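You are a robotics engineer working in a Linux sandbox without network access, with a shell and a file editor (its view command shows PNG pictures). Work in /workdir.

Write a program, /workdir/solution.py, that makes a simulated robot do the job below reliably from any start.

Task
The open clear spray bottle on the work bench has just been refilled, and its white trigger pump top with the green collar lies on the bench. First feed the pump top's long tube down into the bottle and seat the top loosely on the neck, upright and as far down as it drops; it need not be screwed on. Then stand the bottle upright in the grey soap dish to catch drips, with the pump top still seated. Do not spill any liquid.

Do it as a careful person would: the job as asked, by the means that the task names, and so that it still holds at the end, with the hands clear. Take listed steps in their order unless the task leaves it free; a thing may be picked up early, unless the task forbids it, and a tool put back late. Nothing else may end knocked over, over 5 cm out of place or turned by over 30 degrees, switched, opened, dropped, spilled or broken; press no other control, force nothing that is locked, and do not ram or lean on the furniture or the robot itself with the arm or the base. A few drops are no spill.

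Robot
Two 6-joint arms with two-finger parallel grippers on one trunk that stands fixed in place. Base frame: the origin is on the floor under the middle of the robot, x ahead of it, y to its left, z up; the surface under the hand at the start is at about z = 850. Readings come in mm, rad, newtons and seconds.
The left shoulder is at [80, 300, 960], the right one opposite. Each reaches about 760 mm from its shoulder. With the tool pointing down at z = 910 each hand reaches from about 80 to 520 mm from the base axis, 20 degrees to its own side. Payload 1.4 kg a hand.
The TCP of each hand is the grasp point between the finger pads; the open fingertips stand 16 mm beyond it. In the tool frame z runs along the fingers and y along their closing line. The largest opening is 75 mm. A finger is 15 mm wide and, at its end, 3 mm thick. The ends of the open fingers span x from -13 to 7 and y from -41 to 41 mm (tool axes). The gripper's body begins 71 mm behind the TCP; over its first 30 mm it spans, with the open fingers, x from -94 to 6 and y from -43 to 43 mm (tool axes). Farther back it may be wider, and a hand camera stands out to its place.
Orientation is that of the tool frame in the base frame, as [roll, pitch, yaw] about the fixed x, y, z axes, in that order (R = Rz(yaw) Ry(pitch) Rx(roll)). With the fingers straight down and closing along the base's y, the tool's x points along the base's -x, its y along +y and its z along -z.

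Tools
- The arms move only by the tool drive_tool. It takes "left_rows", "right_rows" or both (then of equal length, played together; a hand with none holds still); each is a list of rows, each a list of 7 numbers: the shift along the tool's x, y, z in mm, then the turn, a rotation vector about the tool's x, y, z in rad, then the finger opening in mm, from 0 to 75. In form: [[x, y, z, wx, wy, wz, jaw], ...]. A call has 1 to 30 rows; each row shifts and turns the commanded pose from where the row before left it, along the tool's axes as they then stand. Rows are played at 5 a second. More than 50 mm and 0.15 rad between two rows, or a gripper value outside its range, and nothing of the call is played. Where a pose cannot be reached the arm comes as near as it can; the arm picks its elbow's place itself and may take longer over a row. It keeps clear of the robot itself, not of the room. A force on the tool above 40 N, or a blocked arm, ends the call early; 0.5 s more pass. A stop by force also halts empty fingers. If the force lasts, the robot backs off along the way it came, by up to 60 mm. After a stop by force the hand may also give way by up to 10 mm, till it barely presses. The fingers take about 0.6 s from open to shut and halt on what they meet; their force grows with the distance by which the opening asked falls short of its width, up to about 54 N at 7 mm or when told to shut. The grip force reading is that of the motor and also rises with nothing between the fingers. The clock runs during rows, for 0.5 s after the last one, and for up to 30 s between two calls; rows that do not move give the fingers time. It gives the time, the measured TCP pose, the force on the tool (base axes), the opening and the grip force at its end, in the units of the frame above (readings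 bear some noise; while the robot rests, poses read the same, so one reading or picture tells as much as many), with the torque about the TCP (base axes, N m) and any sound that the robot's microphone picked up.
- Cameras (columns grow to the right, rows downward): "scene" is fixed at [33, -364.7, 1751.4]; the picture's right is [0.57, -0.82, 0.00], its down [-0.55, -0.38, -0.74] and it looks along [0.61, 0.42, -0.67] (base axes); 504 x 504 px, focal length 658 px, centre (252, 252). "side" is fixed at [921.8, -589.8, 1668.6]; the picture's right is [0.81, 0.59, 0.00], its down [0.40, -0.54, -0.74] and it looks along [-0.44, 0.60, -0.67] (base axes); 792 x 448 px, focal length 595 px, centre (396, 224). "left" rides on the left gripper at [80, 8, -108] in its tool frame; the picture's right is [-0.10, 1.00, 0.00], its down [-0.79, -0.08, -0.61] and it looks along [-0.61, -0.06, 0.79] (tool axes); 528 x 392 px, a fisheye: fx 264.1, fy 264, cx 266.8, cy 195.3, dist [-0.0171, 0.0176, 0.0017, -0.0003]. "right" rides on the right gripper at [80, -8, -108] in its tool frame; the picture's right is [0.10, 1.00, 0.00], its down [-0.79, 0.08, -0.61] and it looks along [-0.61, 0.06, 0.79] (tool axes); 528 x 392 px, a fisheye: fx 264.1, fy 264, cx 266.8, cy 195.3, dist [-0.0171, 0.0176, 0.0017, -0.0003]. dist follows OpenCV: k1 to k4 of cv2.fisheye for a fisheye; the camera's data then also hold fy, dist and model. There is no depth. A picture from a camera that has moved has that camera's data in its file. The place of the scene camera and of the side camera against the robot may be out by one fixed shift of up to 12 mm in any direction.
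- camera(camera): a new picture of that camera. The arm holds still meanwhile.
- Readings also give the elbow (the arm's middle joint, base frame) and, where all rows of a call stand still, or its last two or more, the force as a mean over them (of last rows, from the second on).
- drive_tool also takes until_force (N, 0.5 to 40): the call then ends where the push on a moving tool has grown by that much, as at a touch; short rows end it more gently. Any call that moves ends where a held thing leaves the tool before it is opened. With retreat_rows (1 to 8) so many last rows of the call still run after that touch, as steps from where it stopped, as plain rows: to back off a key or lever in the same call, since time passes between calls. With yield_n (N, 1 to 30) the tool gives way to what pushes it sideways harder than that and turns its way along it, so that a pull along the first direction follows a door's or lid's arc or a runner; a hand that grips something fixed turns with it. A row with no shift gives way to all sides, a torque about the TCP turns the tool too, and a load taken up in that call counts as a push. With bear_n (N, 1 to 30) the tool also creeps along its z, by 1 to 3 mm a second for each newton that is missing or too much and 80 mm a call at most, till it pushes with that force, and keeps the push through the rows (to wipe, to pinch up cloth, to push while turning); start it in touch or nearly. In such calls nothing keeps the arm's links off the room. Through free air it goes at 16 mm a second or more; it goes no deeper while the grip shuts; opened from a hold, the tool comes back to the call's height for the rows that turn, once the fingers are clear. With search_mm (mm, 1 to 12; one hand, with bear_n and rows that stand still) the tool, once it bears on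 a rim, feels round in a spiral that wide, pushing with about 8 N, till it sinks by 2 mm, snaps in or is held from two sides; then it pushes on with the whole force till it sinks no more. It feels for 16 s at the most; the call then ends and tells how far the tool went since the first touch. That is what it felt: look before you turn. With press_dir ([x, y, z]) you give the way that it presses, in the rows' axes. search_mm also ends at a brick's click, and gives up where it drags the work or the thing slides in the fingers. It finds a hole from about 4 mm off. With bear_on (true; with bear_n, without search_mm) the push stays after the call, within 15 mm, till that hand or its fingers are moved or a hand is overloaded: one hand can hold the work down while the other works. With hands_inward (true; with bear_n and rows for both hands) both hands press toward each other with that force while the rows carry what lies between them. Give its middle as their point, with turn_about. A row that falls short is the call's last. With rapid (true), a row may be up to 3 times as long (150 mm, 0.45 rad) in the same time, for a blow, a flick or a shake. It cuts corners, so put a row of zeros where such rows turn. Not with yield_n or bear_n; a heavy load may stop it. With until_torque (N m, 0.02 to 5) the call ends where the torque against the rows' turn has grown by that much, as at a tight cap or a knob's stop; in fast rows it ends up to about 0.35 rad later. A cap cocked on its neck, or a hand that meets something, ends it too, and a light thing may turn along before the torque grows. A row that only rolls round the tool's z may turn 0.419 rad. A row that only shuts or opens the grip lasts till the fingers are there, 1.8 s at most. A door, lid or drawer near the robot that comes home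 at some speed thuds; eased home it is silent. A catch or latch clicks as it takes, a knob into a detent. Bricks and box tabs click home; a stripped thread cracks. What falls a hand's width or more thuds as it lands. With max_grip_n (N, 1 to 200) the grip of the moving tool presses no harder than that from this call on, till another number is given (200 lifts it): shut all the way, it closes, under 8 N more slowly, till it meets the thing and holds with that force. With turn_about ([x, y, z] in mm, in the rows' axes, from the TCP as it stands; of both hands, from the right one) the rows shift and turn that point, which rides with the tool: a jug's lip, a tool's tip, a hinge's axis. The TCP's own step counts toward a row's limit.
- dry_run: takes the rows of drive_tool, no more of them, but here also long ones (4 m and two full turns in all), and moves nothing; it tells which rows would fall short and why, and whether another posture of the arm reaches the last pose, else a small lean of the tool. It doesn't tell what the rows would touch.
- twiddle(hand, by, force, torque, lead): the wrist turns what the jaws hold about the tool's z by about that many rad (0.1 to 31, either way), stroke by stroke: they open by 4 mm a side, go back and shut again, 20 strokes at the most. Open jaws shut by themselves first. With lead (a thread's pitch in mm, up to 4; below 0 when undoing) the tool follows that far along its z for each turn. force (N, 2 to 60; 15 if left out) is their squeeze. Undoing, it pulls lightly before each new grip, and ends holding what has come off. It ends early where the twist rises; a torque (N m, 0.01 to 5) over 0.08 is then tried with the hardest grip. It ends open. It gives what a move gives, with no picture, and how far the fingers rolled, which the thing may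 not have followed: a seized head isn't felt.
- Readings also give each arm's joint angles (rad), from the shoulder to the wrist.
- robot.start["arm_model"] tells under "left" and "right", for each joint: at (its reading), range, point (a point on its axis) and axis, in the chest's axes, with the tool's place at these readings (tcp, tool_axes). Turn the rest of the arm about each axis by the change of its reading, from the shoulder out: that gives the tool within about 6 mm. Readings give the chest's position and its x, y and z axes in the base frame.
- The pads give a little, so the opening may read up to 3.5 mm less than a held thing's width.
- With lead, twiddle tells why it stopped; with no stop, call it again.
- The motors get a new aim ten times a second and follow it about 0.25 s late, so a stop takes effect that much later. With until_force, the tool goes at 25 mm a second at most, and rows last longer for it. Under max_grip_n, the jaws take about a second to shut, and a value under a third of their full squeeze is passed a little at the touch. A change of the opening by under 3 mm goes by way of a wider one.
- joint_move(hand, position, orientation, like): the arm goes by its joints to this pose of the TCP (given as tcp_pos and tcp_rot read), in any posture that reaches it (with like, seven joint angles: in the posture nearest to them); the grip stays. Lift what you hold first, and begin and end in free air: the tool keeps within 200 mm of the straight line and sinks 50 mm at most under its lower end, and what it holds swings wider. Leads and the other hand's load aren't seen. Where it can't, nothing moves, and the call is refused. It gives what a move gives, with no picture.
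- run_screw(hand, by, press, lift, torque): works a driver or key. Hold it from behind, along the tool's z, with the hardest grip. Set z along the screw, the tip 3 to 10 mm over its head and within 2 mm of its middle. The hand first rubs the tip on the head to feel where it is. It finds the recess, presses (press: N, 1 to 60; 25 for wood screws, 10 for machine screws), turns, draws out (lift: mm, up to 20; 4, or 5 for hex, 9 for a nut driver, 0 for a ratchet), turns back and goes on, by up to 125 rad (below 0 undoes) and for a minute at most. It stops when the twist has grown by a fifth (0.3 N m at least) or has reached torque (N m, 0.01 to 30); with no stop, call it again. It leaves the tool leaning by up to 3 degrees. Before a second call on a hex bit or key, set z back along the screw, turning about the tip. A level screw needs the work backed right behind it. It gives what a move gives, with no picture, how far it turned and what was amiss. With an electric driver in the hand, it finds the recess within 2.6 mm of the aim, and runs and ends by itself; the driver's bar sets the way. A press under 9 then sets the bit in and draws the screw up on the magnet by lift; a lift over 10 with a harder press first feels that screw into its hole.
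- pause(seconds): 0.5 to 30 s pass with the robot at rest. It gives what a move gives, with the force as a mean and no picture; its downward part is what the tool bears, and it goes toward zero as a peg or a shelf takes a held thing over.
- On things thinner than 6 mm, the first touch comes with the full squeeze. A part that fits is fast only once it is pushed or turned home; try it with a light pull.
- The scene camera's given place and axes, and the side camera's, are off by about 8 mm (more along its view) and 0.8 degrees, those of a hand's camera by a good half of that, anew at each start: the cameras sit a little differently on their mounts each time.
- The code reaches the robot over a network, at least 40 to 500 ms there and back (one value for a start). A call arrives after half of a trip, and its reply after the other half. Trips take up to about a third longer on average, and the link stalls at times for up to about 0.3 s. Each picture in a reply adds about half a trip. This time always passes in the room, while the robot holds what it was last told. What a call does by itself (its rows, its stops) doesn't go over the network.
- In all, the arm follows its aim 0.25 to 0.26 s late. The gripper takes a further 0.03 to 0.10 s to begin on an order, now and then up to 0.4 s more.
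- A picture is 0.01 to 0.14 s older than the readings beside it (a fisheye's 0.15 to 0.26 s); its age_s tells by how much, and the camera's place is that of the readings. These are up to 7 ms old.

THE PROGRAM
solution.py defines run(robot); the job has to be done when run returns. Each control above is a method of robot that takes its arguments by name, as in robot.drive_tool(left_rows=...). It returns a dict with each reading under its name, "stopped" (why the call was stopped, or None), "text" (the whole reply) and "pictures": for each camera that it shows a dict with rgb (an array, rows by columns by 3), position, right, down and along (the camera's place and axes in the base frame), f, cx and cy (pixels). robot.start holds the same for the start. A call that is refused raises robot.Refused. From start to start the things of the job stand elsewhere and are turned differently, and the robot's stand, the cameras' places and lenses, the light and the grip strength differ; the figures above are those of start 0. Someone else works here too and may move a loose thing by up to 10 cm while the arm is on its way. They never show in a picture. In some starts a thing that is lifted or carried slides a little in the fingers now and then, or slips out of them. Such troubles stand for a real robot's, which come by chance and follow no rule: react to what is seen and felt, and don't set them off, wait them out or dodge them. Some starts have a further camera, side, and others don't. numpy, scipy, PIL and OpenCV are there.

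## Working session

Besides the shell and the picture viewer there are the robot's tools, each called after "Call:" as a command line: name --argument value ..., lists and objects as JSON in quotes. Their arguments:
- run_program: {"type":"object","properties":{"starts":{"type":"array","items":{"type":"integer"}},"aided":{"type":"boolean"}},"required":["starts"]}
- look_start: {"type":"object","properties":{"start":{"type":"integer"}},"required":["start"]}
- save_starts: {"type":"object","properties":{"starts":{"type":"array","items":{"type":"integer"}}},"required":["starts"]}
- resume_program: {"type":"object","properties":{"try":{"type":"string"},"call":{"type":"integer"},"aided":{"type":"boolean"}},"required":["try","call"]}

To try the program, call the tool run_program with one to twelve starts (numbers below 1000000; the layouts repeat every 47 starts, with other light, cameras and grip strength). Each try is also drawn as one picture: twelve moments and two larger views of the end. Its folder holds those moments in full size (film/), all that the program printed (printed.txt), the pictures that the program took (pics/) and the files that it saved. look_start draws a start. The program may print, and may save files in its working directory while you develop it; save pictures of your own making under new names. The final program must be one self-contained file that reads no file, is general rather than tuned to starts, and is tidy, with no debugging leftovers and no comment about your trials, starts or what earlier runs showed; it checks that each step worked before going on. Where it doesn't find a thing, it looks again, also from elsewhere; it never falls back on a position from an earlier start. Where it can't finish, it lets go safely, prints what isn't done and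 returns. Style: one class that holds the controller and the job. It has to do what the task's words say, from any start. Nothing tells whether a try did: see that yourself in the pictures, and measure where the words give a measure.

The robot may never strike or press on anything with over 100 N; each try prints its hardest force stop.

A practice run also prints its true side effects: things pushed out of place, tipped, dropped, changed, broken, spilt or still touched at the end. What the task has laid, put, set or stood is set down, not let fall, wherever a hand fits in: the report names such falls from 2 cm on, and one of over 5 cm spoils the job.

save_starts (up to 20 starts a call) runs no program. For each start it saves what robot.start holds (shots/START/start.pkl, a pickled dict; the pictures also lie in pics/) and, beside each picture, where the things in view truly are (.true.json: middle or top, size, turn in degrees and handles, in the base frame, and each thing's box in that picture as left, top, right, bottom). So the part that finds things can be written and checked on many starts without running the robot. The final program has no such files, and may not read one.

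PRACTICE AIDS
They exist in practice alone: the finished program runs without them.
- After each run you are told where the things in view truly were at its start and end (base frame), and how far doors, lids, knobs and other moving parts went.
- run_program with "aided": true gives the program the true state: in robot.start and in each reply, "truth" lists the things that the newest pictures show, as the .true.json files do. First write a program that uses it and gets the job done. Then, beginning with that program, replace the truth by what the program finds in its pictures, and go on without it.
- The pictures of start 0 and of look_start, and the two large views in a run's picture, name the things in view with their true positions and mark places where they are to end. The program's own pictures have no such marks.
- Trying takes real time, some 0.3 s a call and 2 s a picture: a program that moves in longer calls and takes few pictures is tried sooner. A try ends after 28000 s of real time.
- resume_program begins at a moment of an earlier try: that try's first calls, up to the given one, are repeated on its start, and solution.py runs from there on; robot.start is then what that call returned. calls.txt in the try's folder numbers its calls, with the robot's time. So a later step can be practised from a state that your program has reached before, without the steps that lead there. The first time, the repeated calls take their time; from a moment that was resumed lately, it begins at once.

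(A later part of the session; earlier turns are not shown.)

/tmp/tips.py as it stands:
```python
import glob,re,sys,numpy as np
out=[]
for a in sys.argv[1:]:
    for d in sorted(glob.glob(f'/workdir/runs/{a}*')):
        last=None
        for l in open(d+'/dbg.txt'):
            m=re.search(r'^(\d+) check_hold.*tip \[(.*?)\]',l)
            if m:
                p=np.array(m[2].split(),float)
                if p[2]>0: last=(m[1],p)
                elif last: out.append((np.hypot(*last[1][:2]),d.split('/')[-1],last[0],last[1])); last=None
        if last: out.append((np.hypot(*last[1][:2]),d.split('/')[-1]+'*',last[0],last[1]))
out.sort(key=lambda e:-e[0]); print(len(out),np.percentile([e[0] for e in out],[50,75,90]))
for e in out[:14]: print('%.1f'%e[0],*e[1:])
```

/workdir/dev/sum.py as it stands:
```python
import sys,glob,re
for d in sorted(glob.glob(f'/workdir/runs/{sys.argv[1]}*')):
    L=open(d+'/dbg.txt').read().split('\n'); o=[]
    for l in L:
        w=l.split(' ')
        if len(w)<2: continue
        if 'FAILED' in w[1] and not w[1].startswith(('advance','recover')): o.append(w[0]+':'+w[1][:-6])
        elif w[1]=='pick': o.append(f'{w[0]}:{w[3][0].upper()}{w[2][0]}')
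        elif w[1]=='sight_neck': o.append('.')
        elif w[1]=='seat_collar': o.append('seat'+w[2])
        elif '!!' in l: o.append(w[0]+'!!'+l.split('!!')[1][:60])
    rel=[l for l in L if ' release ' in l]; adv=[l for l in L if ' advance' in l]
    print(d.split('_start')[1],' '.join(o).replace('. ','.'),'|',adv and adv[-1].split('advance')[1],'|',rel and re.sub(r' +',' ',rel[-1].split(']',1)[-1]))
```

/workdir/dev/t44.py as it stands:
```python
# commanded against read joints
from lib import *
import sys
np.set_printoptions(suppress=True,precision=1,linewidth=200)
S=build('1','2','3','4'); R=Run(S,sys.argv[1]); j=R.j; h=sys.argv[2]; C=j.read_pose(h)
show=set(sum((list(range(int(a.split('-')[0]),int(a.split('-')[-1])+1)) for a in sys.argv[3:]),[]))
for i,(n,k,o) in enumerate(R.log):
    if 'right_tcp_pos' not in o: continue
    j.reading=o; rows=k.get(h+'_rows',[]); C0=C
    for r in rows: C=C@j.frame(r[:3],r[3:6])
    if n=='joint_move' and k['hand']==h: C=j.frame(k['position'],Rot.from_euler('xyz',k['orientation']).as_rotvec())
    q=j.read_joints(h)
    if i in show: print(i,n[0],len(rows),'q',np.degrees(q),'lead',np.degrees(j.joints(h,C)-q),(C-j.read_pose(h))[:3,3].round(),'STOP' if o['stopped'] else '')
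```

Call:
run_program --starts '[5030,5076,5125,5173,5222,5271,5319,5368,5418,5466,5515,5563]' --aided true

```text
start 5030: the program ran to its end; ended at 311 s after 204 calls; force stops 0; side effects: none; picture: runs/043_start5030/film.png
truly, at the start (base frame, mm): spray head middle [442.0, -155.0, 883.0], turned -91.0 degrees; spray bottle middle [642.0, -220.0, 969.0], turned -152.0 degrees; soap dish middle [664.0, 85.0, 862.0], turned -161.0 degrees; spray nozzle middle [441.0, -282.0, 859.0], turned to 90.0 degrees (shut 0.0, open 90.0); trigger middle [441.0, -248.0, 868.0], turned to -0.0 degrees (shut 0.0, open 19.0); left bench drawer middle [521.0, 307.0, 712.0], slid to 0.0 (shut 0.0, open 340.0); scouring sponge middle [650.0, 350.0, 865.0]; middle bench drawer middle [521.0, -220.0, 712.0], slid to 0.0 (shut 0.0, open 340.0); measuring jug middle [684.0, -470.0, 922.0], turned -120.0 degrees; bar of soap middle [810.0, 310.0, 865.0], turned -75.0 degrees; nail brush middle [810.0, 450.0, 867.0], turned -70.0 degrees
truly, at the end (base frame, mm): spray head middle [666.0, 87.0, 1013.0], turned -13.0 degrees; spray bottle middle [665.0, 87.0, 978.0], turned -163.0 degrees; soap dish middle [664.0, 85.0, 862.0], turned -161.0 degrees; scouring sponge middle [650.0, 350.0, 865.0]; measuring jug middle [684.0, -470.0, 922.0], turned -120.0 degrees
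truly, parts that move: spray nozzle turns from 0 (shut) to 90 (open) degrees: 90 at the start, 90 to 90 on the way, 90 at the end; trigger turns from 0 (shut) to 19 (open) degrees: -0 at the start, -0 to -0 on the way, -0 at the end; left bench drawer slides from 0 (shut) to 340 (open) mm: 0 at the start, 0 to 0 on the way, 0 at the end; middle bench drawer slides from 0 (shut) to 340 (open) mm: 0 at the start, 0 to 0 on the way, 0 at the end; utility room light switch turns from -7 (shut) to 7 (open) degrees: 7 at the start, 7 to 7 on the way, 7 at the end; bathroom light switch turns from -7 (shut) to 7 (open) degrees: 7 at the start, 7 to 7 on the way, 7 at the end; shower gel bottle flip lid turns from 0 (shut) to 150 (open) degrees: -0 at the start, -0 to -0 on the way, -0 at the end; soap dispenser pump slides from 0 (shut) to 13 (open) mm: -0 at the start, -0 to -0 on the way, -0 at the end
advance: the bottle is not seen where it was
Done: the bottle stands in the dish with its top seated.

start 5076: the program ran to its end; ended at 483 s after 339 calls; force stops 0; side effects: none; picture: runs/043_start5076/film.png
truly, at the start (base frame, mm): spray head middle [512.0, -205.0, 883.0], turned -91.0 degrees; spray bottle middle [735.0, -159.0, 969.0], turned -121.0 degrees; soap dish middle [735.0, 2.0, 862.0], turned 143.0 degrees; trigger middle [511.0, -298.0, 868.0], turned to -0.0 degrees (shut 0.0, open 19.0); spray nozzle middle [511.0, -332.0, 859.0], turned to 90.0 degrees (shut 0.0, open 90.0); middle bench drawer middle [571.0, -270.0, 712.0], slid to 0.0 (shut 0.0, open 340.0); left bench drawer middle [571.0, 257.0, 712.0], slid to 0.0 (shut 0.0, open 340.0); scouring sponge middle [700.0, 300.0, 865.0]; measuring jug middle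 [754.0, -520.0, 922.0], turned -120.0 degrees
truly, at the end (base frame, mm): spray head middle [738.0, 3.0, 1013.0], turned 87.0 degrees; spray bottle middle [737.0, 3.0, 978.0], turned -38.0 degrees; soap dish middle [735.0, 2.0, 862.0], turned 143.0 degrees
truly, parts that move: trigger turns from 0 (shut) to 19 (open) degrees: -0 at the start, -0 to -0 on the way, -0 at the end; spray nozzle turns from 0 (shut) to 90 (open) degrees: 90 at the start, 90 to 90 on the way, 90 at the end; middle bench drawer slides from 0 (shut) to 340 (open) mm: 0 at the start, 0 to 0 on the way, 0 at the end; left bench drawer slides from 0 (shut) to 340 (open) mm: 0 at the start, 0 to 0 on the way, 0 at the end; utility room light switch turns from -7 (shut) to 7 (open) degrees: 7 at the start, 7 to 7 on the way, 7 at the end; bathroom light switch turns from -7 (shut) to 7 (open) degrees: 7 at the start, 7 to 7 on the way, 7 at the end; shower gel bottle flip lid turns from 0 (shut) to 150 (open) degrees: -0 at the start, -0 to -0 on the way, -0 at the end; junior shampoo bottle flip lid turns from 0 (shut) to 150 (open) degrees: -0 at the start, -0 to -0 on the way, -0 at the end
renew_command: it found no way there; nothing moved
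renew_command: it found no way there; nothing moved
renew_command: it found no way there; nothing moved
renew_command: it found no way there; nothing moved
advance: the bottle has slid down in the fingers
advance: the bottle has slid down in the fingers
Done: the bottle stands in the dish with its top seated.

start 5125: the program ran to its end; ended at 238 s after 193 calls; force stops 0; side effects: none; picture: runs/043_start5125/film.png
truly, at the start (base frame, mm): spray head middle [437.0, -155.0, 883.0], turned -91.0 degrees; spray bottle middle [649.0, -130.0, 969.0], turned 81.0 degrees; soap dish middle [606.0, 39.0, 862.0], turned -76.0 degrees; spray nozzle middle [436.0, -282.0, 859.0], turned to 90.0 degrees (shut 0.0, open 90.0); trigger middle [436.0, -248.0, 868.0], turned to -0.0 degrees (shut 0.0, open 19.0); left bench drawer middle [521.0, 307.0, 712.0], slid to 0.0 (shut 0.0, open 340.0); scouring sponge middle [650.0, 350.0, 865.0]; middle bench drawer middle [521.0, -220.0, 712.0], slid to 0.0 (shut 0.0, open 340.0); measuring jug middle [679.0, -470.0, 922.0], turned -120.0 degrees; bar of soap middle [810.0, 310.0, 865.0], turned -75.0 degrees; nail brush middle [810.0, 450.0, 867.0], turned -70.0 degrees
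truly, at the end (base frame, mm): spray head middle [610.0, 41.0, 1013.0], turned 36.0 degrees; spray bottle middle [610.0, 41.0, 978.0], turned 109.0 degrees; soap dish middle [606.0, 39.0, 862.0], turned -76.0 degrees; scouring sponge middle [650.0, 350.0, 865.0]; measuring jug middle [679.0, -470.0, 922.0], turned -120.0 degrees; trigger middle [637.0, 61.0, 1102.0], turned to -0.0 degrees (shut 0.0, open 19.0); spray nozzle middle [649.0, 69.0, 1134.0], turned to 90.0 degrees (shut 0.0, open 90.0)
truly, parts that move: spray nozzle turns from 0 (shut) to 90 (open) degrees: 90 at the start, 90 to 90 on the way, 90 at the end; trigger turns from 0 (shut) to 19 (open) degrees: -0 at the start, -0 to -0 on the way, -0 at the end; left bench drawer slides from 0 (shut) to 340 (open) mm: 0 at the start, 0 to 0 on the way, 0 at the end; middle bench drawer slides from 0 (shut) to 340 (open) mm: 0 at the start, 0 to 0 on the way, 0 at the end; utility room light switch turns from -7 (shut) to 7 (open) degrees: 7 at the start, 7 to 7 on the way, 7 at the end; shower gel bottle flip lid turns from 0 (shut) to 150 (open) degrees: -0 at the start, -0 to -0 on the way, -0 at the end; bathroom light switch turns from -7 (shut) to 7 (open) degrees: 7 at the start, 7 to 7 on the way, 7 at the end
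Done: the bottle stands in the dish with its top seated.

start 5173: the program ran to its end; ended at 330 s after 187 calls; force stops 0; side effects: none; picture: runs/043_start5173/film.png
truly, at the start (base frame, mm): spray head middle [487.0, -55.0, 883.0], turned -91.0 degrees; spray bottle middle [625.0, -91.0, 969.0], turned -170.0 degrees; soap dish middle [633.0, 68.0, 862.0], turned -22.0 degrees; spray nozzle middle [486.0, -182.0, 859.0], turned to 90.0 degrees (shut 0.0, open 90.0); trigger middle [486.0, -148.0, 868.0], turned to -0.0 degrees (shut 0.0, open 19.0); left bench drawer middle [621.0, 407.0, 712.0], slid to 0.0 (shut 0.0, open 340.0); middle bench drawer middle [621.0, -120.0, 712.0], slid to 0.0 (shut 0.0, open 340.0); measuring jug middle [728.0, -370.0, 922.0], turned -120.0 degrees; scouring sponge middle [750.0, 450.0, 865.0]; bottle brush middle [613.0, -700.0, 882.0], turned -88.0 degrees; right bench drawer middle [621.0, -647.0, 712.0], slid to 0.0 (shut 0.0, open 340.0)
truly, at the end (base frame, mm): spray head middle [631.0, 70.0, 1013.0], turned -15.0 degrees; spray bottle middle [631.0, 70.0, 978.0], turned 159.0 degrees; soap dish middle [633.0, 68.0, 862.0], turned -22.0 degrees; utility room light switch middle [163.0, 683.0, 1203.0], turned to 7.0 degrees (shut -7.0, open 7.0)
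truly, parts that move: spray nozzle turns from 0 (shut) to 90 (open) degrees: 90 at the start, 90 to 90 on the way, 90 at the end; trigger turns from 0 (shut) to 19 (open) degrees: -0 at the start, -0 to -0 on the way, -0 at the end; left bench drawer slides from 0 (shut) to 340 (open) mm: 0 at the start, 0 to 0 on the way, 0 at the end; middle bench drawer slides from 0 (shut) to 340 (open) mm: 0 at the start, 0 to 0 on the way, 0 at the end; right bench drawer slides from 0 (shut) to 340 (open) mm: 0 at the start, 0 to 0 on the way, 0 at the end; utility room light switch turns from -7 (shut) to 7 (open) degrees: 7 at the start, 7 to 7 on the way, 7 at the end; bathroom light switch turns from -7 (shut) to 7 (open) degrees: 7 at the start, 7 to 7 on the way, 7 at the end
Done: the bottle stands in the dish with its top seated.

start 5222: the program ran to its end; ended at 242 s after 186 calls; force stops 0; side effects: none; picture: runs/043_start5222/film.png
truly, at the start (base frame, mm): spray head middle [515.0, -155.0, 883.0], turned -91.0 degrees; spray bottle middle [591.0, -196.0, 969.0], turned -71.0 degrees; soap dish middle [570.0, 83.0, 862.0], turned 108.0 degrees; spray nozzle middle [514.0, -282.0, 859.0], turned to 90.0 degrees (shut 0.0, open 90.0); trigger middle [514.0, -248.0, 868.0], turned to -0.0 degrees (shut 0.0, open 19.0); left bench drawer middle [571.0, 307.0, 712.0], slid to 0.0 (shut 0.0, open 340.0); middle bench drawer middle [571.0, -220.0, 712.0], slid to 0.0 (shut 0.0, open 340.0); scouring sponge middle [700.0, 350.0, 865.0]; measuring jug middle [756.0, -470.0, 922.0], turned -120.0 degrees
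truly, at the end (base frame, mm): spray head middle [571.0, 86.0, 1013.0], turned 2.0 degrees; spray bottle middle [571.0, 86.0, 978.0], turned -75.0 degrees; soap dish middle [570.0, 83.0, 862.0], turned 108.0 degrees; utility room light switch middle [113.0, 583.0, 1203.0], turned to 7.0 degrees (shut -7.0, open 7.0); bathroom light switch middle [86.0, 583.0, 1203.0], turned to 7.0 degrees (shut -7.0, open 7.0); trigger middle [604.0, 87.0, 1102.0], turned to -0.0 degrees (shut 0.0, open 19.0); spray nozzle middle [619.0, 87.0, 1134.0], turned to 90.0 degrees (shut 0.0, open 90.0)
truly, parts that move: spray nozzle turns from 0 (shut) to 90 (open) degrees: 90 at the start, 90 to 90 on the way, 90 at the end; trigger turns from 0 (shut) to 19 (open) degrees: -0 at the start, -0 to -0 on the way, -0 at the end; left bench drawer slides from 0 (shut) to 340 (open) mm: 0 at the start, 0 to 0 on the way, 0 at the end; middle bench drawer slides from 0 (shut) to 340 (open) mm: 0 at the start, 0 to 0 on the way, 0 at the end; utility room light switch turns from -7 (shut) to 7 (open) degrees: 7 at the start, 7 to 7 on the way, 7 at the end; bathroom light switch turns from -7 (shut) to 7 (open) degrees: 7 at the start, 7 to 7 on the way, 7 at the end
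Done: the bottle stands in the dish with its top seated.

start 5271: the program ran to its end; ended at 281 s after 200 calls; force stops 0; side effects: none; picture: runs/043_start5271/film.png
truly, at the start (base frame, mm): spray head middle [549.0, -163.0, 883.0], turned -91.0 degrees; spray bottle middle [699.0, -133.0, 969.0], turned 120.0 degrees; soap dish middle [661.0, 36.0, 862.0], turned 8.0 degrees; spray nozzle middle [548.0, -290.0, 859.0], turned to 90.0 degrees (shut 0.0, open 90.0); trigger middle [548.0, -256.0, 868.0], turned to -0.0 degrees (shut 0.0, open 19.0); left bench drawer middle [571.0, 357.0, 712.0], slid to 0.0 (shut 0.0, open 340.0); middle bench drawer middle [571.0, -170.0, 712.0], slid to 0.0 (shut 0.0, open 340.0); scouring sponge middle [700.0, 400.0, 865.0]; measuring jug middle [790.0, -478.0, 922.0], turned -120.0 degrees
truly, at the end (base frame, mm): spray head middle [661.0, 41.0, 1013.0], turned 77.0 degrees; spray bottle middle [661.0, 40.0, 978.0], turned -170.0 degrees; soap dish middle [661.0, 36.0, 862.0], turned 8.0 degrees; utility room light switch middle [113.0, 633.0, 1203.0], turned to 7.0 degrees (shut -7.0, open 7.0); bathroom light switch middle [86.0, 633.0, 1203.0], turned to 7.0 degrees (shut -7.0, open 7.0); spray nozzle middle [672.0, 87.0, 1134.0], turned to 90.0 degrees (shut 0.0, open 90.0); trigger middle [668.0, 73.0, 1102.0], turned to -0.0 degrees (shut 0.0, open 19.0)
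truly, parts that move: spray nozzle turns from 0 (shut) to 90 (open) degrees: 90 at the start, 90 to 90 on the way, 90 at the end; trigger turns from 0 (shut) to 19 (open) degrees: -0 at the start, -0 to -0 on the way, -0 at the end; left bench drawer slides from 0 (shut) to 340 (open) mm: 0 at the start, 0 to 0 on the way, 0 at the end; middle bench drawer slides from 0 (shut) to 340 (open) mm: 0 at the start, 0 to 0 on the way, 0 at the end; utility room light switch turns from -7 (shut) to 7 (open) degrees: 7 at the start, 7 to 7 on the way, 7 at the end; bathroom light switch turns from -7 (shut) to 7 (open) degrees: 7 at the start, 7 to 7 on the way, 7 at the end; shower gel bottle flip lid turns from 0 (shut) to 150 (open) degrees: -0 at the start, -0 to -0 on the way, -0 at the end
Done: the bottle stands in the dish with its top seated.

start 5319: the program ran to its end; ended at 284 s after 185 calls; force stops 0; side effects: none; picture: runs/043_start5319/film.png
truly, at the start (base frame, mm): spray head middle [499.0, -97.0, 883.0], turned -91.0 degrees; spray bottle middle [610.0, -149.0, 969.0], turned 160.0 degrees; soap dish middle [596.0, 113.0, 862.0], turned -94.0 degrees; spray nozzle middle [498.0, -224.0, 859.0], turned to 90.0 degrees (shut 0.0, open 90.0); trigger middle [498.0, -190.0, 868.0], turned to -0.0 degrees (shut 0.0, open 19.0); middle bench drawer middle [521.0, -270.0, 712.0], slid to 0.0 (shut 0.0, open 340.0); left bench drawer middle [521.0, 257.0, 712.0], slid to 0.0 (shut 0.0, open 340.0); scouring sponge middle [650.0, 300.0, 865.0]; measuring jug middle [740.0, -413.0, 922.0], turned -120.0 degrees; bar of soap middle [810.0, 260.0, 865.0], turned -75.0 degrees; nail brush middle [810.0, 400.0, 867.0], turned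 -70.0 degrees
truly, at the end (base frame, mm): spray head middle [593.0, 113.0, 1013.0], turned 118.0 degrees; spray bottle middle [593.0, 113.0, 978.0], turned -85.0 degrees; soap dish middle [596.0, 113.0, 862.0], turned -94.0 degrees; spray nozzle middle [571.0, 155.0, 1134.0], turned to 90.0 degrees (shut 0.0, open 90.0); trigger middle [578.0, 142.0, 1102.0], turned to -0.0 degrees (shut 0.0, open 19.0); scouring sponge middle [650.0, 300.0, 865.0]
truly, parts that move: spray nozzle turns from 0 (shut) to 90 (open) degrees: 90 at the start, 90 to 90 on the way, 90 at the end; trigger turns from 0 (shut) to 19 (open) degrees: -0 at the start, -0 to -0 on the way, -0 at the end; middle bench drawer slides from 0 (shut) to 340 (open) mm: 0 at the start, 0 to 0 on the way, 0 at the end; left bench drawer slides from 0 (shut) to 340 (open) mm: 0 at the start, 0 to 0 on the way, 0 at the end; utility room light switch turns from -7 (shut) to 7 (open) degrees: 7 at the start, 7 to 7 on the way, 7 at the end; soap dispenser pump slides from 0 (shut) to 13 (open) mm: -0 at the start, -0 to -0 on the way, -0 at the end; bathroom light switch turns from -7 (shut) to 7 (open) degrees: 7 at the start, 7 to 7 on the way, 7 at the end
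Done: the bottle stands in the dish with its top seated.

start 5368: the program ran to its end; ended at 259 s after 180 calls; force stops 0; side effects: none; picture: runs/043_start5368/film.png
truly, at the start (base frame, mm): spray head middle [449.0, -97.0, 883.0], turned -91.0 degrees; spray bottle middle [549.0, -92.0, 969.0], turned -37.0 degrees; soap dish middle [634.0, 133.0, 862.0], turned 123.0 degrees; trigger middle [448.0, -190.0, 868.0], turned to -0.0 degrees (shut 0.0, open 19.0); left bench drawer middle [471.0, 307.0, 712.0], slid to 0.0 (shut 0.0, open 340.0); middle bench drawer middle [471.0, -220.0, 712.0], slid to 0.0 (shut 0.0, open 340.0); scouring sponge middle [600.0, 350.0, 865.0]; measuring jug middle [690.0, -412.0, 922.0], turned -120.0 degrees; bar of soap middle [760.0, 310.0, 865.0], turned -75.0 degrees; nail brush middle [760.0, 450.0, 867.0], turned -70.0 degrees; oil vial middle [820.0, -150.0, 879.0], turned -90.0 degrees; vial cap middle [820.0, -150.0, 904.0], turned -90.0 degrees
truly, at the end (base frame, mm): spray head middle [642.0, 135.0, 1013.0], turned 6.0 degrees; spray bottle middle [642.0, 135.0, 978.0], turned -55.0 degrees; soap dish middle [634.0, 133.0, 862.0], turned 123.0 degrees; scouring sponge middle [600.0, 350.0, 865.0]; utility room light switch middle [13.0, 583.0, 1203.0], turned to 7.0 degrees (shut -7.0, open 7.0); trigger middle [675.0, 138.0, 1102.0], turned to -0.0 degrees (shut 0.0, open 19.0); bathroom light switch middle [-14.0, 583.0, 1203.0], turned to 7.0 degrees (shut -7.0, open 7.0); spray nozzle middle [690.0, 140.0, 1134.0], turned to 90.0 degrees (shut 0.0, open 90.0); measuring jug middle [690.0, -412.0, 922.0], turned -120.0 degrees; left bench drawer middle [471.0, 307.0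, 712.0], slid to 0.0 (shut 0.0, open 340.0)
truly, parts that move: trigger turns from 0 (shut) to 19 (open) degrees: -0 at the start, -0 to -0 on the way, -0 at the end; left bench drawer slides from 0 (shut) to 340 (open) mm: 0 at the start, 0 to 0 on the way, 0 at the end; middle bench drawer slides from 0 (shut) to 340 (open) mm: 0 at the start, 0 to 0 on the way, 0 at the end; utility room light switch turns from -7 (shut) to 7 (open) degrees: 7 at the start, 7 to 7 on the way, 7 at the end; bathroom light switch turns from -7 (shut) to 7 (open) degrees: 7 at the start, 7 to 7 on the way, 7 at the end; spray nozzle turns from 0 (shut) to 90 (open) degrees: 90 at the start, 90 to 90 on the way, 90 at the end; soap dispenser pump slides from 0 (shut) to 13 (open) mm: -0 at the start, -0 to -0 on the way, -0 at the end
Done: the bottle stands in the dish with its top seated.

start 5418: the program ran to its end; ended at 216 s after 174 calls; force stops 0; side effects: none; picture: runs/043_start5418/film.png
truly, at the start (base frame, mm): spray head middle [482.0, -155.0, 883.0], turned -91.0 degrees; spray bottle middle [613.0, -195.0, 969.0], turned 153.0 degrees; soap dish middle [582.0, 97.0, 862.0], turned 173.0 degrees; spray nozzle middle [481.0, -282.0, 859.0], turned to 90.0 degrees (shut 0.0, open 90.0); trigger middle [481.0, -248.0, 868.0], turned to -0.0 degrees (shut 0.0, open 19.0); left bench drawer middle [571.0, 307.0, 712.0], slid to 0.0 (shut 0.0, open 340.0); scouring sponge middle [700.0, 350.0, 865.0]; middle bench drawer middle [571.0, -220.0, 712.0], slid to 0.0 (shut 0.0, open 340.0)
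truly, at the end (base frame, mm): spray head middle [584.0, 100.0, 1013.0], turned 31.0 degrees; spray bottle middle [584.0, 100.0, 978.0], turned 171.0 degrees; soap dish middle [582.0, 97.0, 862.0], turned 173.0 degrees; trigger middle [613.0, 117.0, 1102.0], turned to -0.0 degrees (shut 0.0, open 19.0); spray nozzle middle [625.0, 124.0, 1134.0], turned to 90.0 degrees (shut 0.0, open 90.0)
truly, parts that move: spray nozzle turns from 0 (shut) to 90 (open) degrees: 90 at the start, 90 to 90 on the way, 90 at the end; trigger turns from 0 (shut) to 19 (open) degrees: -0 at the start, -0 to -0 on the way, -0 at the end; left bench drawer slides from 0 (shut) to 340 (open) mm: 0 at the start, 0 to 0 on the way, 0 at the end; middle bench drawer slides from 0 (shut) to 340 (open) mm: 0 at the start, 0 to 0 on the way, 0 at the end; utility room light switch turns from -7 (shut) to 7 (open) degrees: 7 at the start, 7 to 7 on the way, 7 at the end; bathroom light switch turns from -7 (shut) to 7 (open) degrees: 7 at the start, 7 to 7 on the way, 7 at the end
Done: the bottle stands in the dish with its top seated.

start 5466: the program ran to its end; ended at 292 s after 235 calls; force stops 0; side effects: none; picture: runs/043_start5466/film.png
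truly, at the start (base frame, mm): spray head middle [460.0, -105.0, 883.0], turned -91.0 degrees; spray bottle middle [704.0, -111.0, 969.0], turned -80.0 degrees; soap dish middle [547.0, 207.0, 862.0], turned 71.0 degrees; trigger middle [459.0, -198.0, 868.0], turned to -0.0 degrees (shut 0.0, open 19.0); left bench drawer middle [571.0, 357.0, 712.0], slid to 0.0 (shut 0.0, open 340.0); middle bench drawer middle [571.0, -170.0, 712.0], slid to 0.0 (shut 0.0, open 340.0); scouring sponge middle [700.0, 400.0, 865.0]; measuring jug middle [702.0, -420.0, 922.0], turned -120.0 degrees
truly, at the end (base frame, mm): spray head middle [551.0, 206.0, 1013.0], turned 18.0 degrees; spray bottle middle [551.0, 205.0, 978.0], turned -111.0 degrees; soap dish middle [547.0, 207.0, 862.0], turned 71.0 degrees; trigger middle [583.0, 216.0, 1102.0], turned to -0.0 degrees (shut 0.0, open 19.0); spray nozzle middle [597.0, 221.0, 1134.0], turned to 90.0 degrees (shut 0.0, open 90.0); measuring jug middle [702.0, -420.0, 922.0], turned -120.0 degrees
truly, parts that move: trigger turns from 0 (shut) to 19 (open) degrees: -0 at the start, -0 to -0 on the way, -0 at the end; left bench drawer slides from 0 (shut) to 340 (open) mm: 0 at the start, 0 to 0 on the way, 0 at the end; middle bench drawer slides from 0 (shut) to 340 (open) mm: 0 at the start, 0 to 0 on the way, 0 at the end; spray nozzle turns from 0 (shut) to 90 (open) degrees: 90 at the start, 90 to 90 on the way, 90 at the end; utility room light switch turns from -7 (shut) to 7 (open) degrees: 7 at the start, 7 to 7 on the way, 7 at the end; bathroom light switch turns from -7 (shut) to 7 (open) degrees: 7 at the start, 7 to 7 on the way, 7 at the end
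Done: the bottle stands in the dish with its top seated.

start 5515: the program ran to its end; ended at 298 s after 185 calls; force stops 0; side effects: none; picture: runs/043_start5515/film.png
truly, at the start (base frame, mm): spray head middle [499.0, -237.0, 883.0], turned -91.0 degrees; spray bottle middle [593.0, -274.0, 969.0], turned 61.0 degrees; soap dish middle [551.0, 1.0, 862.0], turned -61.0 degrees; trigger middle [498.0, -330.0, 868.0], turned to -0.0 degrees (shut 0.0, open 19.0); left bench drawer middle [521.0, 307.0, 712.0], slid to 0.0 (shut 0.0, open 340.0); scouring sponge middle [650.0, 350.0, 865.0]; middle bench drawer middle [521.0, -220.0, 712.0], slid to 0.0 (shut 0.0, open 340.0); bar of soap middle [810.0, 310.0, 865.0], turned -75.0 degrees; nail brush middle [810.0, 450.0, 867.0], turned -70.0 degrees
truly, at the end (base frame, mm): spray head middle [558.0, 2.0, 1013.0], turned 33.0 degrees; spray bottle middle [557.0, 1.0, 978.0], turned 122.0 degrees; soap dish middle [551.0, 1.0, 862.0], turned -61.0 degrees; scouring sponge middle [650.0, 350.0, 865.0]; trigger middle [585.0, 20.0, 1102.0], turned to -0.0 degrees (shut 0.0, open 19.0); spray nozzle middle [597.0, 27.0, 1134.0], turned to 90.0 degrees (shut 0.0, open 90.0)
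truly, parts that move: trigger turns from 0 (shut) to 19 (open) degrees: -0 at the start, -0 to -0 on the way, -0 at the end; left bench drawer slides from 0 (shut) to 340 (open) mm: 0 at the start, 0 to 0 on the way, 0 at the end; middle bench drawer slides from 0 (shut) to 340 (open) mm: 0 at the start, 0 to 0 on the way, 0 at the end; spray nozzle turns from 0 (shut) to 90 (open) degrees: 90 at the start, 90 to 90 on the way, 90 at the end; utility room light switch turns from -7 (shut) to 7 (open) degrees: 7 at the start, 7 to 7 on the way, 7 at the end; bathroom light switch turns from -7 (shut) to 7 (open) degrees: 7 at the start, 7 to 7 on the way, 7 at the end
Done: the bottle stands in the dish with its top seated.

start 5563: the program ran to its end; ended at 331 s after 228 calls; force stops 0; side effects: none; picture: runs/043_start5563/film.png
truly, at the start (base frame, mm): spray head middle [510.0, -155.0, 883.0], turned -91.0 degrees; spray bottle middle [723.0, -72.0, 969.0], turned 42.0 degrees; soap dish middle [713.0, 130.0, 862.0], turned 155.0 degrees; spray nozzle middle [509.0, -282.0, 859.0], turned to 90.0 degrees (shut 0.0, open 90.0); trigger middle [509.0, -248.0, 868.0], turned to -0.0 degrees (shut 0.0, open 19.0); left bench drawer middle [571.0, 307.0, 712.0], slid to 0.0 (shut 0.0, open 340.0); middle bench drawer middle [571.0, -220.0, 712.0], slid to 0.0 (shut 0.0, open 340.0); scouring sponge middle [700.0, 350.0, 865.0]; measuring jug middle [751.0, -470.0, 922.0], turned -120.0 degrees
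truly, at the end (base frame, mm): spray head middle [720.0, 131.0, 1013.0], turned -21.0 degrees; spray bottle middle [719.0, 132.0, 978.0], turned -28.0 degrees; soap dish middle [713.0, 130.0, 862.0], turned 155.0 degrees; utility room light switch middle [113.0, 583.0, 1203.0], turned to 7.0 degrees (shut -7.0, open 7.0)
truly, parts that move: spray nozzle turns from 0 (shut) to 90 (open) degrees: 90 at the start, 90 to 90 on the way, 90 at the end; trigger turns from 0 (shut) to 19 (open) degrees: -0 at the start, -0 to -0 on the way, -0 at the end; left bench drawer slides from 0 (shut) to 340 (open) mm: 0 at the start, 0 to 0 on the way, 0 at the end; middle bench drawer slides from 0 (shut) to 340 (open) mm: 0 at the start, 0 to 0 on the way, 0 at the end; utility room light switch turns from -7 (shut) to 7 (open) degrees: 7 at the start, 7 to 7 on the way, 7 at the end; bathroom light switch turns from -7 (shut) to 7 (open) degrees: 7 at the start, 7 to 7 on the way, 7 at the end; soap dispenser pump slides from 0 (shut) to 13 (open) mm: -0 at the start, -0 to -0 on the way, -0 at the end
Done: the bottle stands in the dish with its top seated.
```

```bash
cd /workdir/dev; cp -r parts old/parts_043; python3 sum.py 043 | cut -d'|' -f1 | cut -c1-600; python3 /tmp/tips.py 043; for d in ../runs/043*; do grep -m2 sight_neck $d/dbg.txt | sed 's/ est.*//; s/sight_neck//' | tr '\n' ' '; echo; done
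```

```text
5030 54:Rt .73:confirm! ....seat223.9 159:Rb 
5076 59:Rt 69!! None ['left hand out of reach, approached as far as the arm 70!! None ['left hand out of reach, approached as far as the arm 71!! None ['left hand out of reach, approached as far as the arm 72!! None ['left hand out of reach, approached as far as the arm ....seat208.9 ...seat223.2 195:Rb 205:check_hold! 205:carry_bottle! 237:Rb 257:check_hold! 257:carry_bottle! 291:Rb 
5125 59:Rt ...seat220.6 150:Rb 
5173 59:Rt ..seat219.7 145:Lb 
5222 60:Rt ...seat220.2 141:Rb 
5271 59:Rt ...seat218.9 152:Rb 
5319 57:Rt ...seat219.5 135:Rb 
5368 57:Rt ...seat220.2 137:Lb 
5418 56:Rt ...seat223.2 129:Rb 
5466 57:Rb 106:Rt ....seat221.6 190:Rb 
5515 59:Rt ...seat220.4 141:Rb 
5563 58:Rb 111:Rt ...seat221.8 183:Lb 
10 [ 6.84909284 12.04460313 23.02059235]
40.7 043_start5563 125 [-34.7 -21.3  26.9]
21.1 043_start5368 71 [-20.5  -4.8  29.1]
12.9 043_start5466 120 [-9.9 -8.2 26.5]
9.6 043_start5030* 96 [-9.1  3.1 16.7]
7.8 043_start5076 107 [-7.5  2.2  9.3]
5.9 043_start5271 84 [-5.6 -1.8  3.7]
4.8 043_start5319 71 [-4.4  1.9 28.4]
3.8 043_start5173 85 [-3.5 -1.5  6.6]
3.6 043_start5125 85 [-3.5 -0.9  5.3]
3.3 043_start5222 86 [-3.1  1.   8.7]
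68  [ 2.3 -3.6  0. ] 91  [-0.2 -0.2  0. ] 
96  [0.  0.1 0. ] 127  [ 3.1 -1.1  0. ] 
73  [ 0.7 -0.2  0. ] 106  [3.  1.2 0. ] 
73  [ 0.7 -0.5  0. ] 104  [0.3 0.6 0. ] 
74  [-0.2  1.2  0. ] 104  [ 1.3 -0.4  0. ] 
73  [ 0.  -0.1  0. ] 111  [ 3.9 -0.4  0. ] 
71  [-0.6  0.4  0. ] 95  [2.2 1.4 0. ] 
71  [0.1 0.9 0. ] 100  [2.8 1.1 0. ] 
70  [ 1.3 -0.1  0. ] 93  [1.3 1.  0. ] 
120  [0.5 0.4 0. ] 147  [-1.4  0.4  0. ] 
73  [ 1.7 -1.7  0. ] 99  [-0.3  3.1  0. ] 
125  [ 2.3 -1.2  0. ] 145  [ 0.3 -1.7  0. ] 
```

```bash
cd /workdir/dev; grep -n '!!' -B2 -A1 ../runs/043_start5076/dbg.txt | cut -c1-260 | sed 's/  */ /g' | head -40
```

```text
12-62 lift 110 ?
13-64 check_hold [-7.5 2.3 -9.3] [-2.5 73.1 -6. ] err 3.2 -4.3 -2.8 / -0 -0 -1 q 0.36 0.36 0.35 0.36 0.33 0.47 0.26 0.59 0.25 0.60 0.10 0.55 0.12
14:69 !! None ['left hand out of reach, approached as far as the arm can: row 5 (row 5: the arm would meet the other arm; short by 7.0 mm and 0.0 rad)']
15:70 !! None ['left hand out of reach, approached as far as the arm can: row 1 (row 1: the arm would meet the other arm; short by 9.0 mm and 0.017 rad)']
16:71 !! None ['left hand out of reach, approached as far as the arm can: row 1 (row 1: the arm would meet the other arm; short by 9.0 mm and 0.017 rad)']
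17:72 !! None ['left hand out of reach, approached as far as the arm can: row 1 (row 1: the arm would meet the other arm; short by 9.0 mm and 0.017 rad)']
18-72 settle [-2.8 6.4 -2.9] 0.6
```

```bash
cd /workdir/dev; awk '$1>=72 && $1<=170' ../runs/043_start5076/dbg.txt | cut -c1-170 | sed 's/  */ /g'; python3 t44.py 043_start5076 left 68-78; for d in ../runs/043*; do echo -n "${d: -4} "; grep -o '^[0-9]* check_hold.*tip \[[^]]*\]' $d/dbg.txt | sed 's/check_hold.*tip//; s/  */ /g' | tr '\n' ' '; echo; done
```

```text
72 !! None ['left hand out of reach, approached as far as the arm can: row 1 (row 1: the arm would meet the other arm; short by 9.0 mm and 0.017 rad)']
72 settle [-2.8 6.4 -2.9] 0.6
78 check_hold [ 2.1 0.2 -5.8] [ 0.1 11.9 -12.7] err 3.9 0.7 -0.9 / 0 -0 -12 q 0.61 0.50 0.46 0.39 0.46 0.32 0.37 0.28 0.41 0.34 0.44 0.34 0.33
78 advance False t=116.8
82 locate bottle True [ 737.1 -160.7 851.9] err 2.1 -1.7 1.9 / -1 q 0.85
84 locate bottle True [ 734.4 -159.2 853.4] err -0.6 -0.2 3.4 / 3 q 0.78
85 lift 110 ?
87 check_hold [ 0.3 0.8 -6.7] [ -1.3 15.9 -14.1] ? q 0.66
87 plan_feeding right [ 0. 11.8 13. ]
95 confirm bottle err -1.5 2.3 3.0 / 2 moved 2.7 q 0.83 0.83
96 check_hold [ 0.5 0.8 -6.9] [ -1.2 18.7 -12.8] ? tip [-23.2 -0.2 29.9] q 0.59 0.57 0.37 0.57 0.34 0.30 0.33 0.32 0.31 0.40 0.33 0.29 0.37
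96 sight_neck [0. 0.1 0. ] est [-61.3 -11.9 477.8] TRUE bottle [ 735. -159. 850.] tilt 0
100 settle [ 1.3 0.8 -2.6] 0.4
101 confirm bottle err -1.5 2.4 3.0 / 2 moved 4.0 q 0.76
102 check_hold [ 1.8 0.6 -7.2] [ -1. 19.1 -13.1] ? q 0.55 0.55 0.41 0.29 0.41 0.32 0.36 0.33 0.37 0.40 0.40 0.38 0.36
105 settle [ 0.5 -0.2 -1.2] 0.2
106 confirm bottle err -1.5 2.4 3.0 / 2 moved 4.1 q 0.76
107 check_hold [ 1.4 0.8 -7. ] [ 0.6 19.7 -6. ] err 2.7 -0.6 0.3 / 1 0 -5 tip [-7.5 2.2 9.3] q 0.52 0.54 0.39 0.27 0.41 0.28 0.36 0.31 0.38 0.40 0.39 0.39 0.39
111 settle [ 0.7 0.7 -1.4] 0.3
114 confirm bottle err -1.5 2.4 3.0 / 2 moved 3.8 q 0.74
115 check_hold [ 1.2 0.9 -6.4] [ 0.5 19.9 -4.8] err 3.6 0.1 -0.4 / 1 0 -4 tip [ 0.3 1.6 -19.3] q 0.53 0.52 0.53 0.29 0.38 0.28 0.32 0.29 0.33 0.42 0.37 0.38 0.33
117 confirm bottle err -1.5 2.4 3.0 / 2 moved 3.4 q 0.76
118 check_hold [ 1.2 1.1 -6. ] [-0.2 20.1 -5.3] err 3.5 1.0 0.5 / 0 1 -5 q 0.58 0.58 0.60 0.32 0.39 0.28 0.34 0.29 0.35 0.29 0.38 0.29 0.39
123 check_hold [ 1.3 1.3 -5.6] [-0. 21.1 -4.6] err 4.5 -0.5 0.7 / 0 -0 -4 q 0.55
127 sight_neck [ 3.1 -1.1 0. ] est [ 0. 6.7 257.1] TRUE bottle [ 735. -159. 850.] tilt 0 top-b [ -1.8 4.9 259.5] tilt 9
132 sight_neck [ 1. -2.6 0. ] est [ 2. 8.3 257.8] TRUE bottle [ 735. -159. 850.] tilt 0 top-b [ 0.5 6.6 260. ] tilt 8
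135 sight_neck [-0.5 -1. 0. ] est [ 2.6 8.2 258.1] TRUE bottle [ 735. -159. 850.] tilt 0 top-b [ 0.5 6.3 260. ] tilt 8
140 seat_collar 208.9 TRUE bottle [ 735. -159. 850.] tilt 0 top-b [ -4.8 -4.7 249.3] tilt 3
143 lift 259.5 err 3.7 1.2 1.8 / 0 -1 -4
149 sight_neck [2.4 2.8 0. ] est [ -6.2 -6.3 259.1] TRUE bottle [ 735. -159. 850.] tilt 0 top-b [ -5.8 -7. 261.8] tilt 6
152 sight_neck [0.7 1.3 0. ] est [ -3.6 -5.5 257.7] TRUE bottle [ 735. -159. 850.] tilt 0 top-b [ -1.8 -6.2 260.1] tilt 6
156 sight_neck [-0.5 0.3 0. ] est [ -1.7 -4.5 259.6] TRUE bottle [ 735. -159. 850.] tilt 0 top-b [ -0.8 -5.2 261.8] tilt 6
161 seat_collar 223.2 TRUE bottle [ 734. -154. 850.] tilt 1 top-b [ 0.1 1. 233.4] tilt 1
164 release TRUE bottle [ 735. -155. 850.] tilt 0 top-b [ 0.3 -0.1 233.1] tilt 0
164 advance False t=233.4
68 d 19 q [-50.2   3.3 105.8 -29.4 -12.3 -62.8] lead [-0.4  0.4  0.9 -1.   0.5 -0.4] [-2. -2. -6.] 
69 d 7 q [-52.   14.5  91.4 -26.7 -10.6 -63.1] lead [-0.9  2.8 -3.9  1.8  1.1  0.2] [  4. -15.  -2.] 
70 d 2 q [-52.3  15.4  90.  -25.6 -10.  -62.9] lead [-1.1  4.8 -6.6  2.6  1.2  0.7] [  8. -23.  -2.] 
71 d 2 q [-52.3  15.4  90.  -25.6 -10.  -62.9] lead [-1.3  6.7 -9.4  3.2  1.   1.1] [ 12. -32.  -1.] 
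72 d 2 q [-52.3  15.4  90.  -25.5 -10.  -62.9] lead [ -1.4   8.7 -12.2   3.8   0.9   1.4] [ 15. -40.  -1.] 
73 d 2 q [-52.3  15.6  89.9 -25.3 -10.  -62.8] lead [ -1.4   8.5 -12.1   3.6   0.9   1.4] [ 15. -39.   1.] 
74 d 28 q [-33.2  47.1  64.1 -42.5 -43.4  -5.3] lead [ -1.7   8.6 -17.1   9.4   1.9   2.9] [ 23. -33.   3.] 
75 d 2 q [-32.9  47.1  63.8 -42.3 -43.2  -5. ] lead [ -2.    8.6 -16.8   9.3   1.7   2.5] [ 20. -35.   1.] 
76 d 7 q [-27.2  40.6  81.5 -54.7 -48.5  -7.3] lead [ -2.5   4.6 -11.7   7.5   1.4   2.4] [ 15. -34.  14.] 
5030 68 [-9.3 8.2 31.7] 91 [-9.2 5.4 37.7] 96 [-9.1 3.1 16.7] 
5076 96 [-23.2 -0.2 29.9] 107 [-7.5 2.2 9.3] 115 [ 0.3 1.6 -19.3] 
5125 73 [-7.8 -5.3 27.7] 85 [-3.5 -0.9 5.3] 94 [ 0.2 2.1 -27.1] 
5173 73 [-30.4 -12.7 22.9] 79 [-17.6 -8.6 10.8] 85 [-3.5 -1.5 6.6] 89 [ 4.9 2.1 -26. ] 
5222 74 [-11.5 -3.2 27.2] 80 [-3.3 -1.6 12.9] 86 [-3.1 1. 8.7] 93 [ 0.4 0.8 -27.1] 
5271 73 [-7.5 5.2 30.9] 78 [-4.5 1.8 12.9] 84 [-5.6 -1.8 3.7] 91 [ -0.4 0.2 -27.5] 
5319 71 [-4.4 1.9 28.4] 85 [ 1.2 3.1 -25.3] 
5368 71 [-20.5 -4.8 29.1] 89 [ 2.3 0.5 -26.3] 
5418 
5466 120 [-9.9 -8.2 26.5] 132 [ 0.4 1.8 -25.8] 
5515 
5563 125 [-34.7 -21.3 26.9] 135 [ -0.6 0.9 -27.1] 
```

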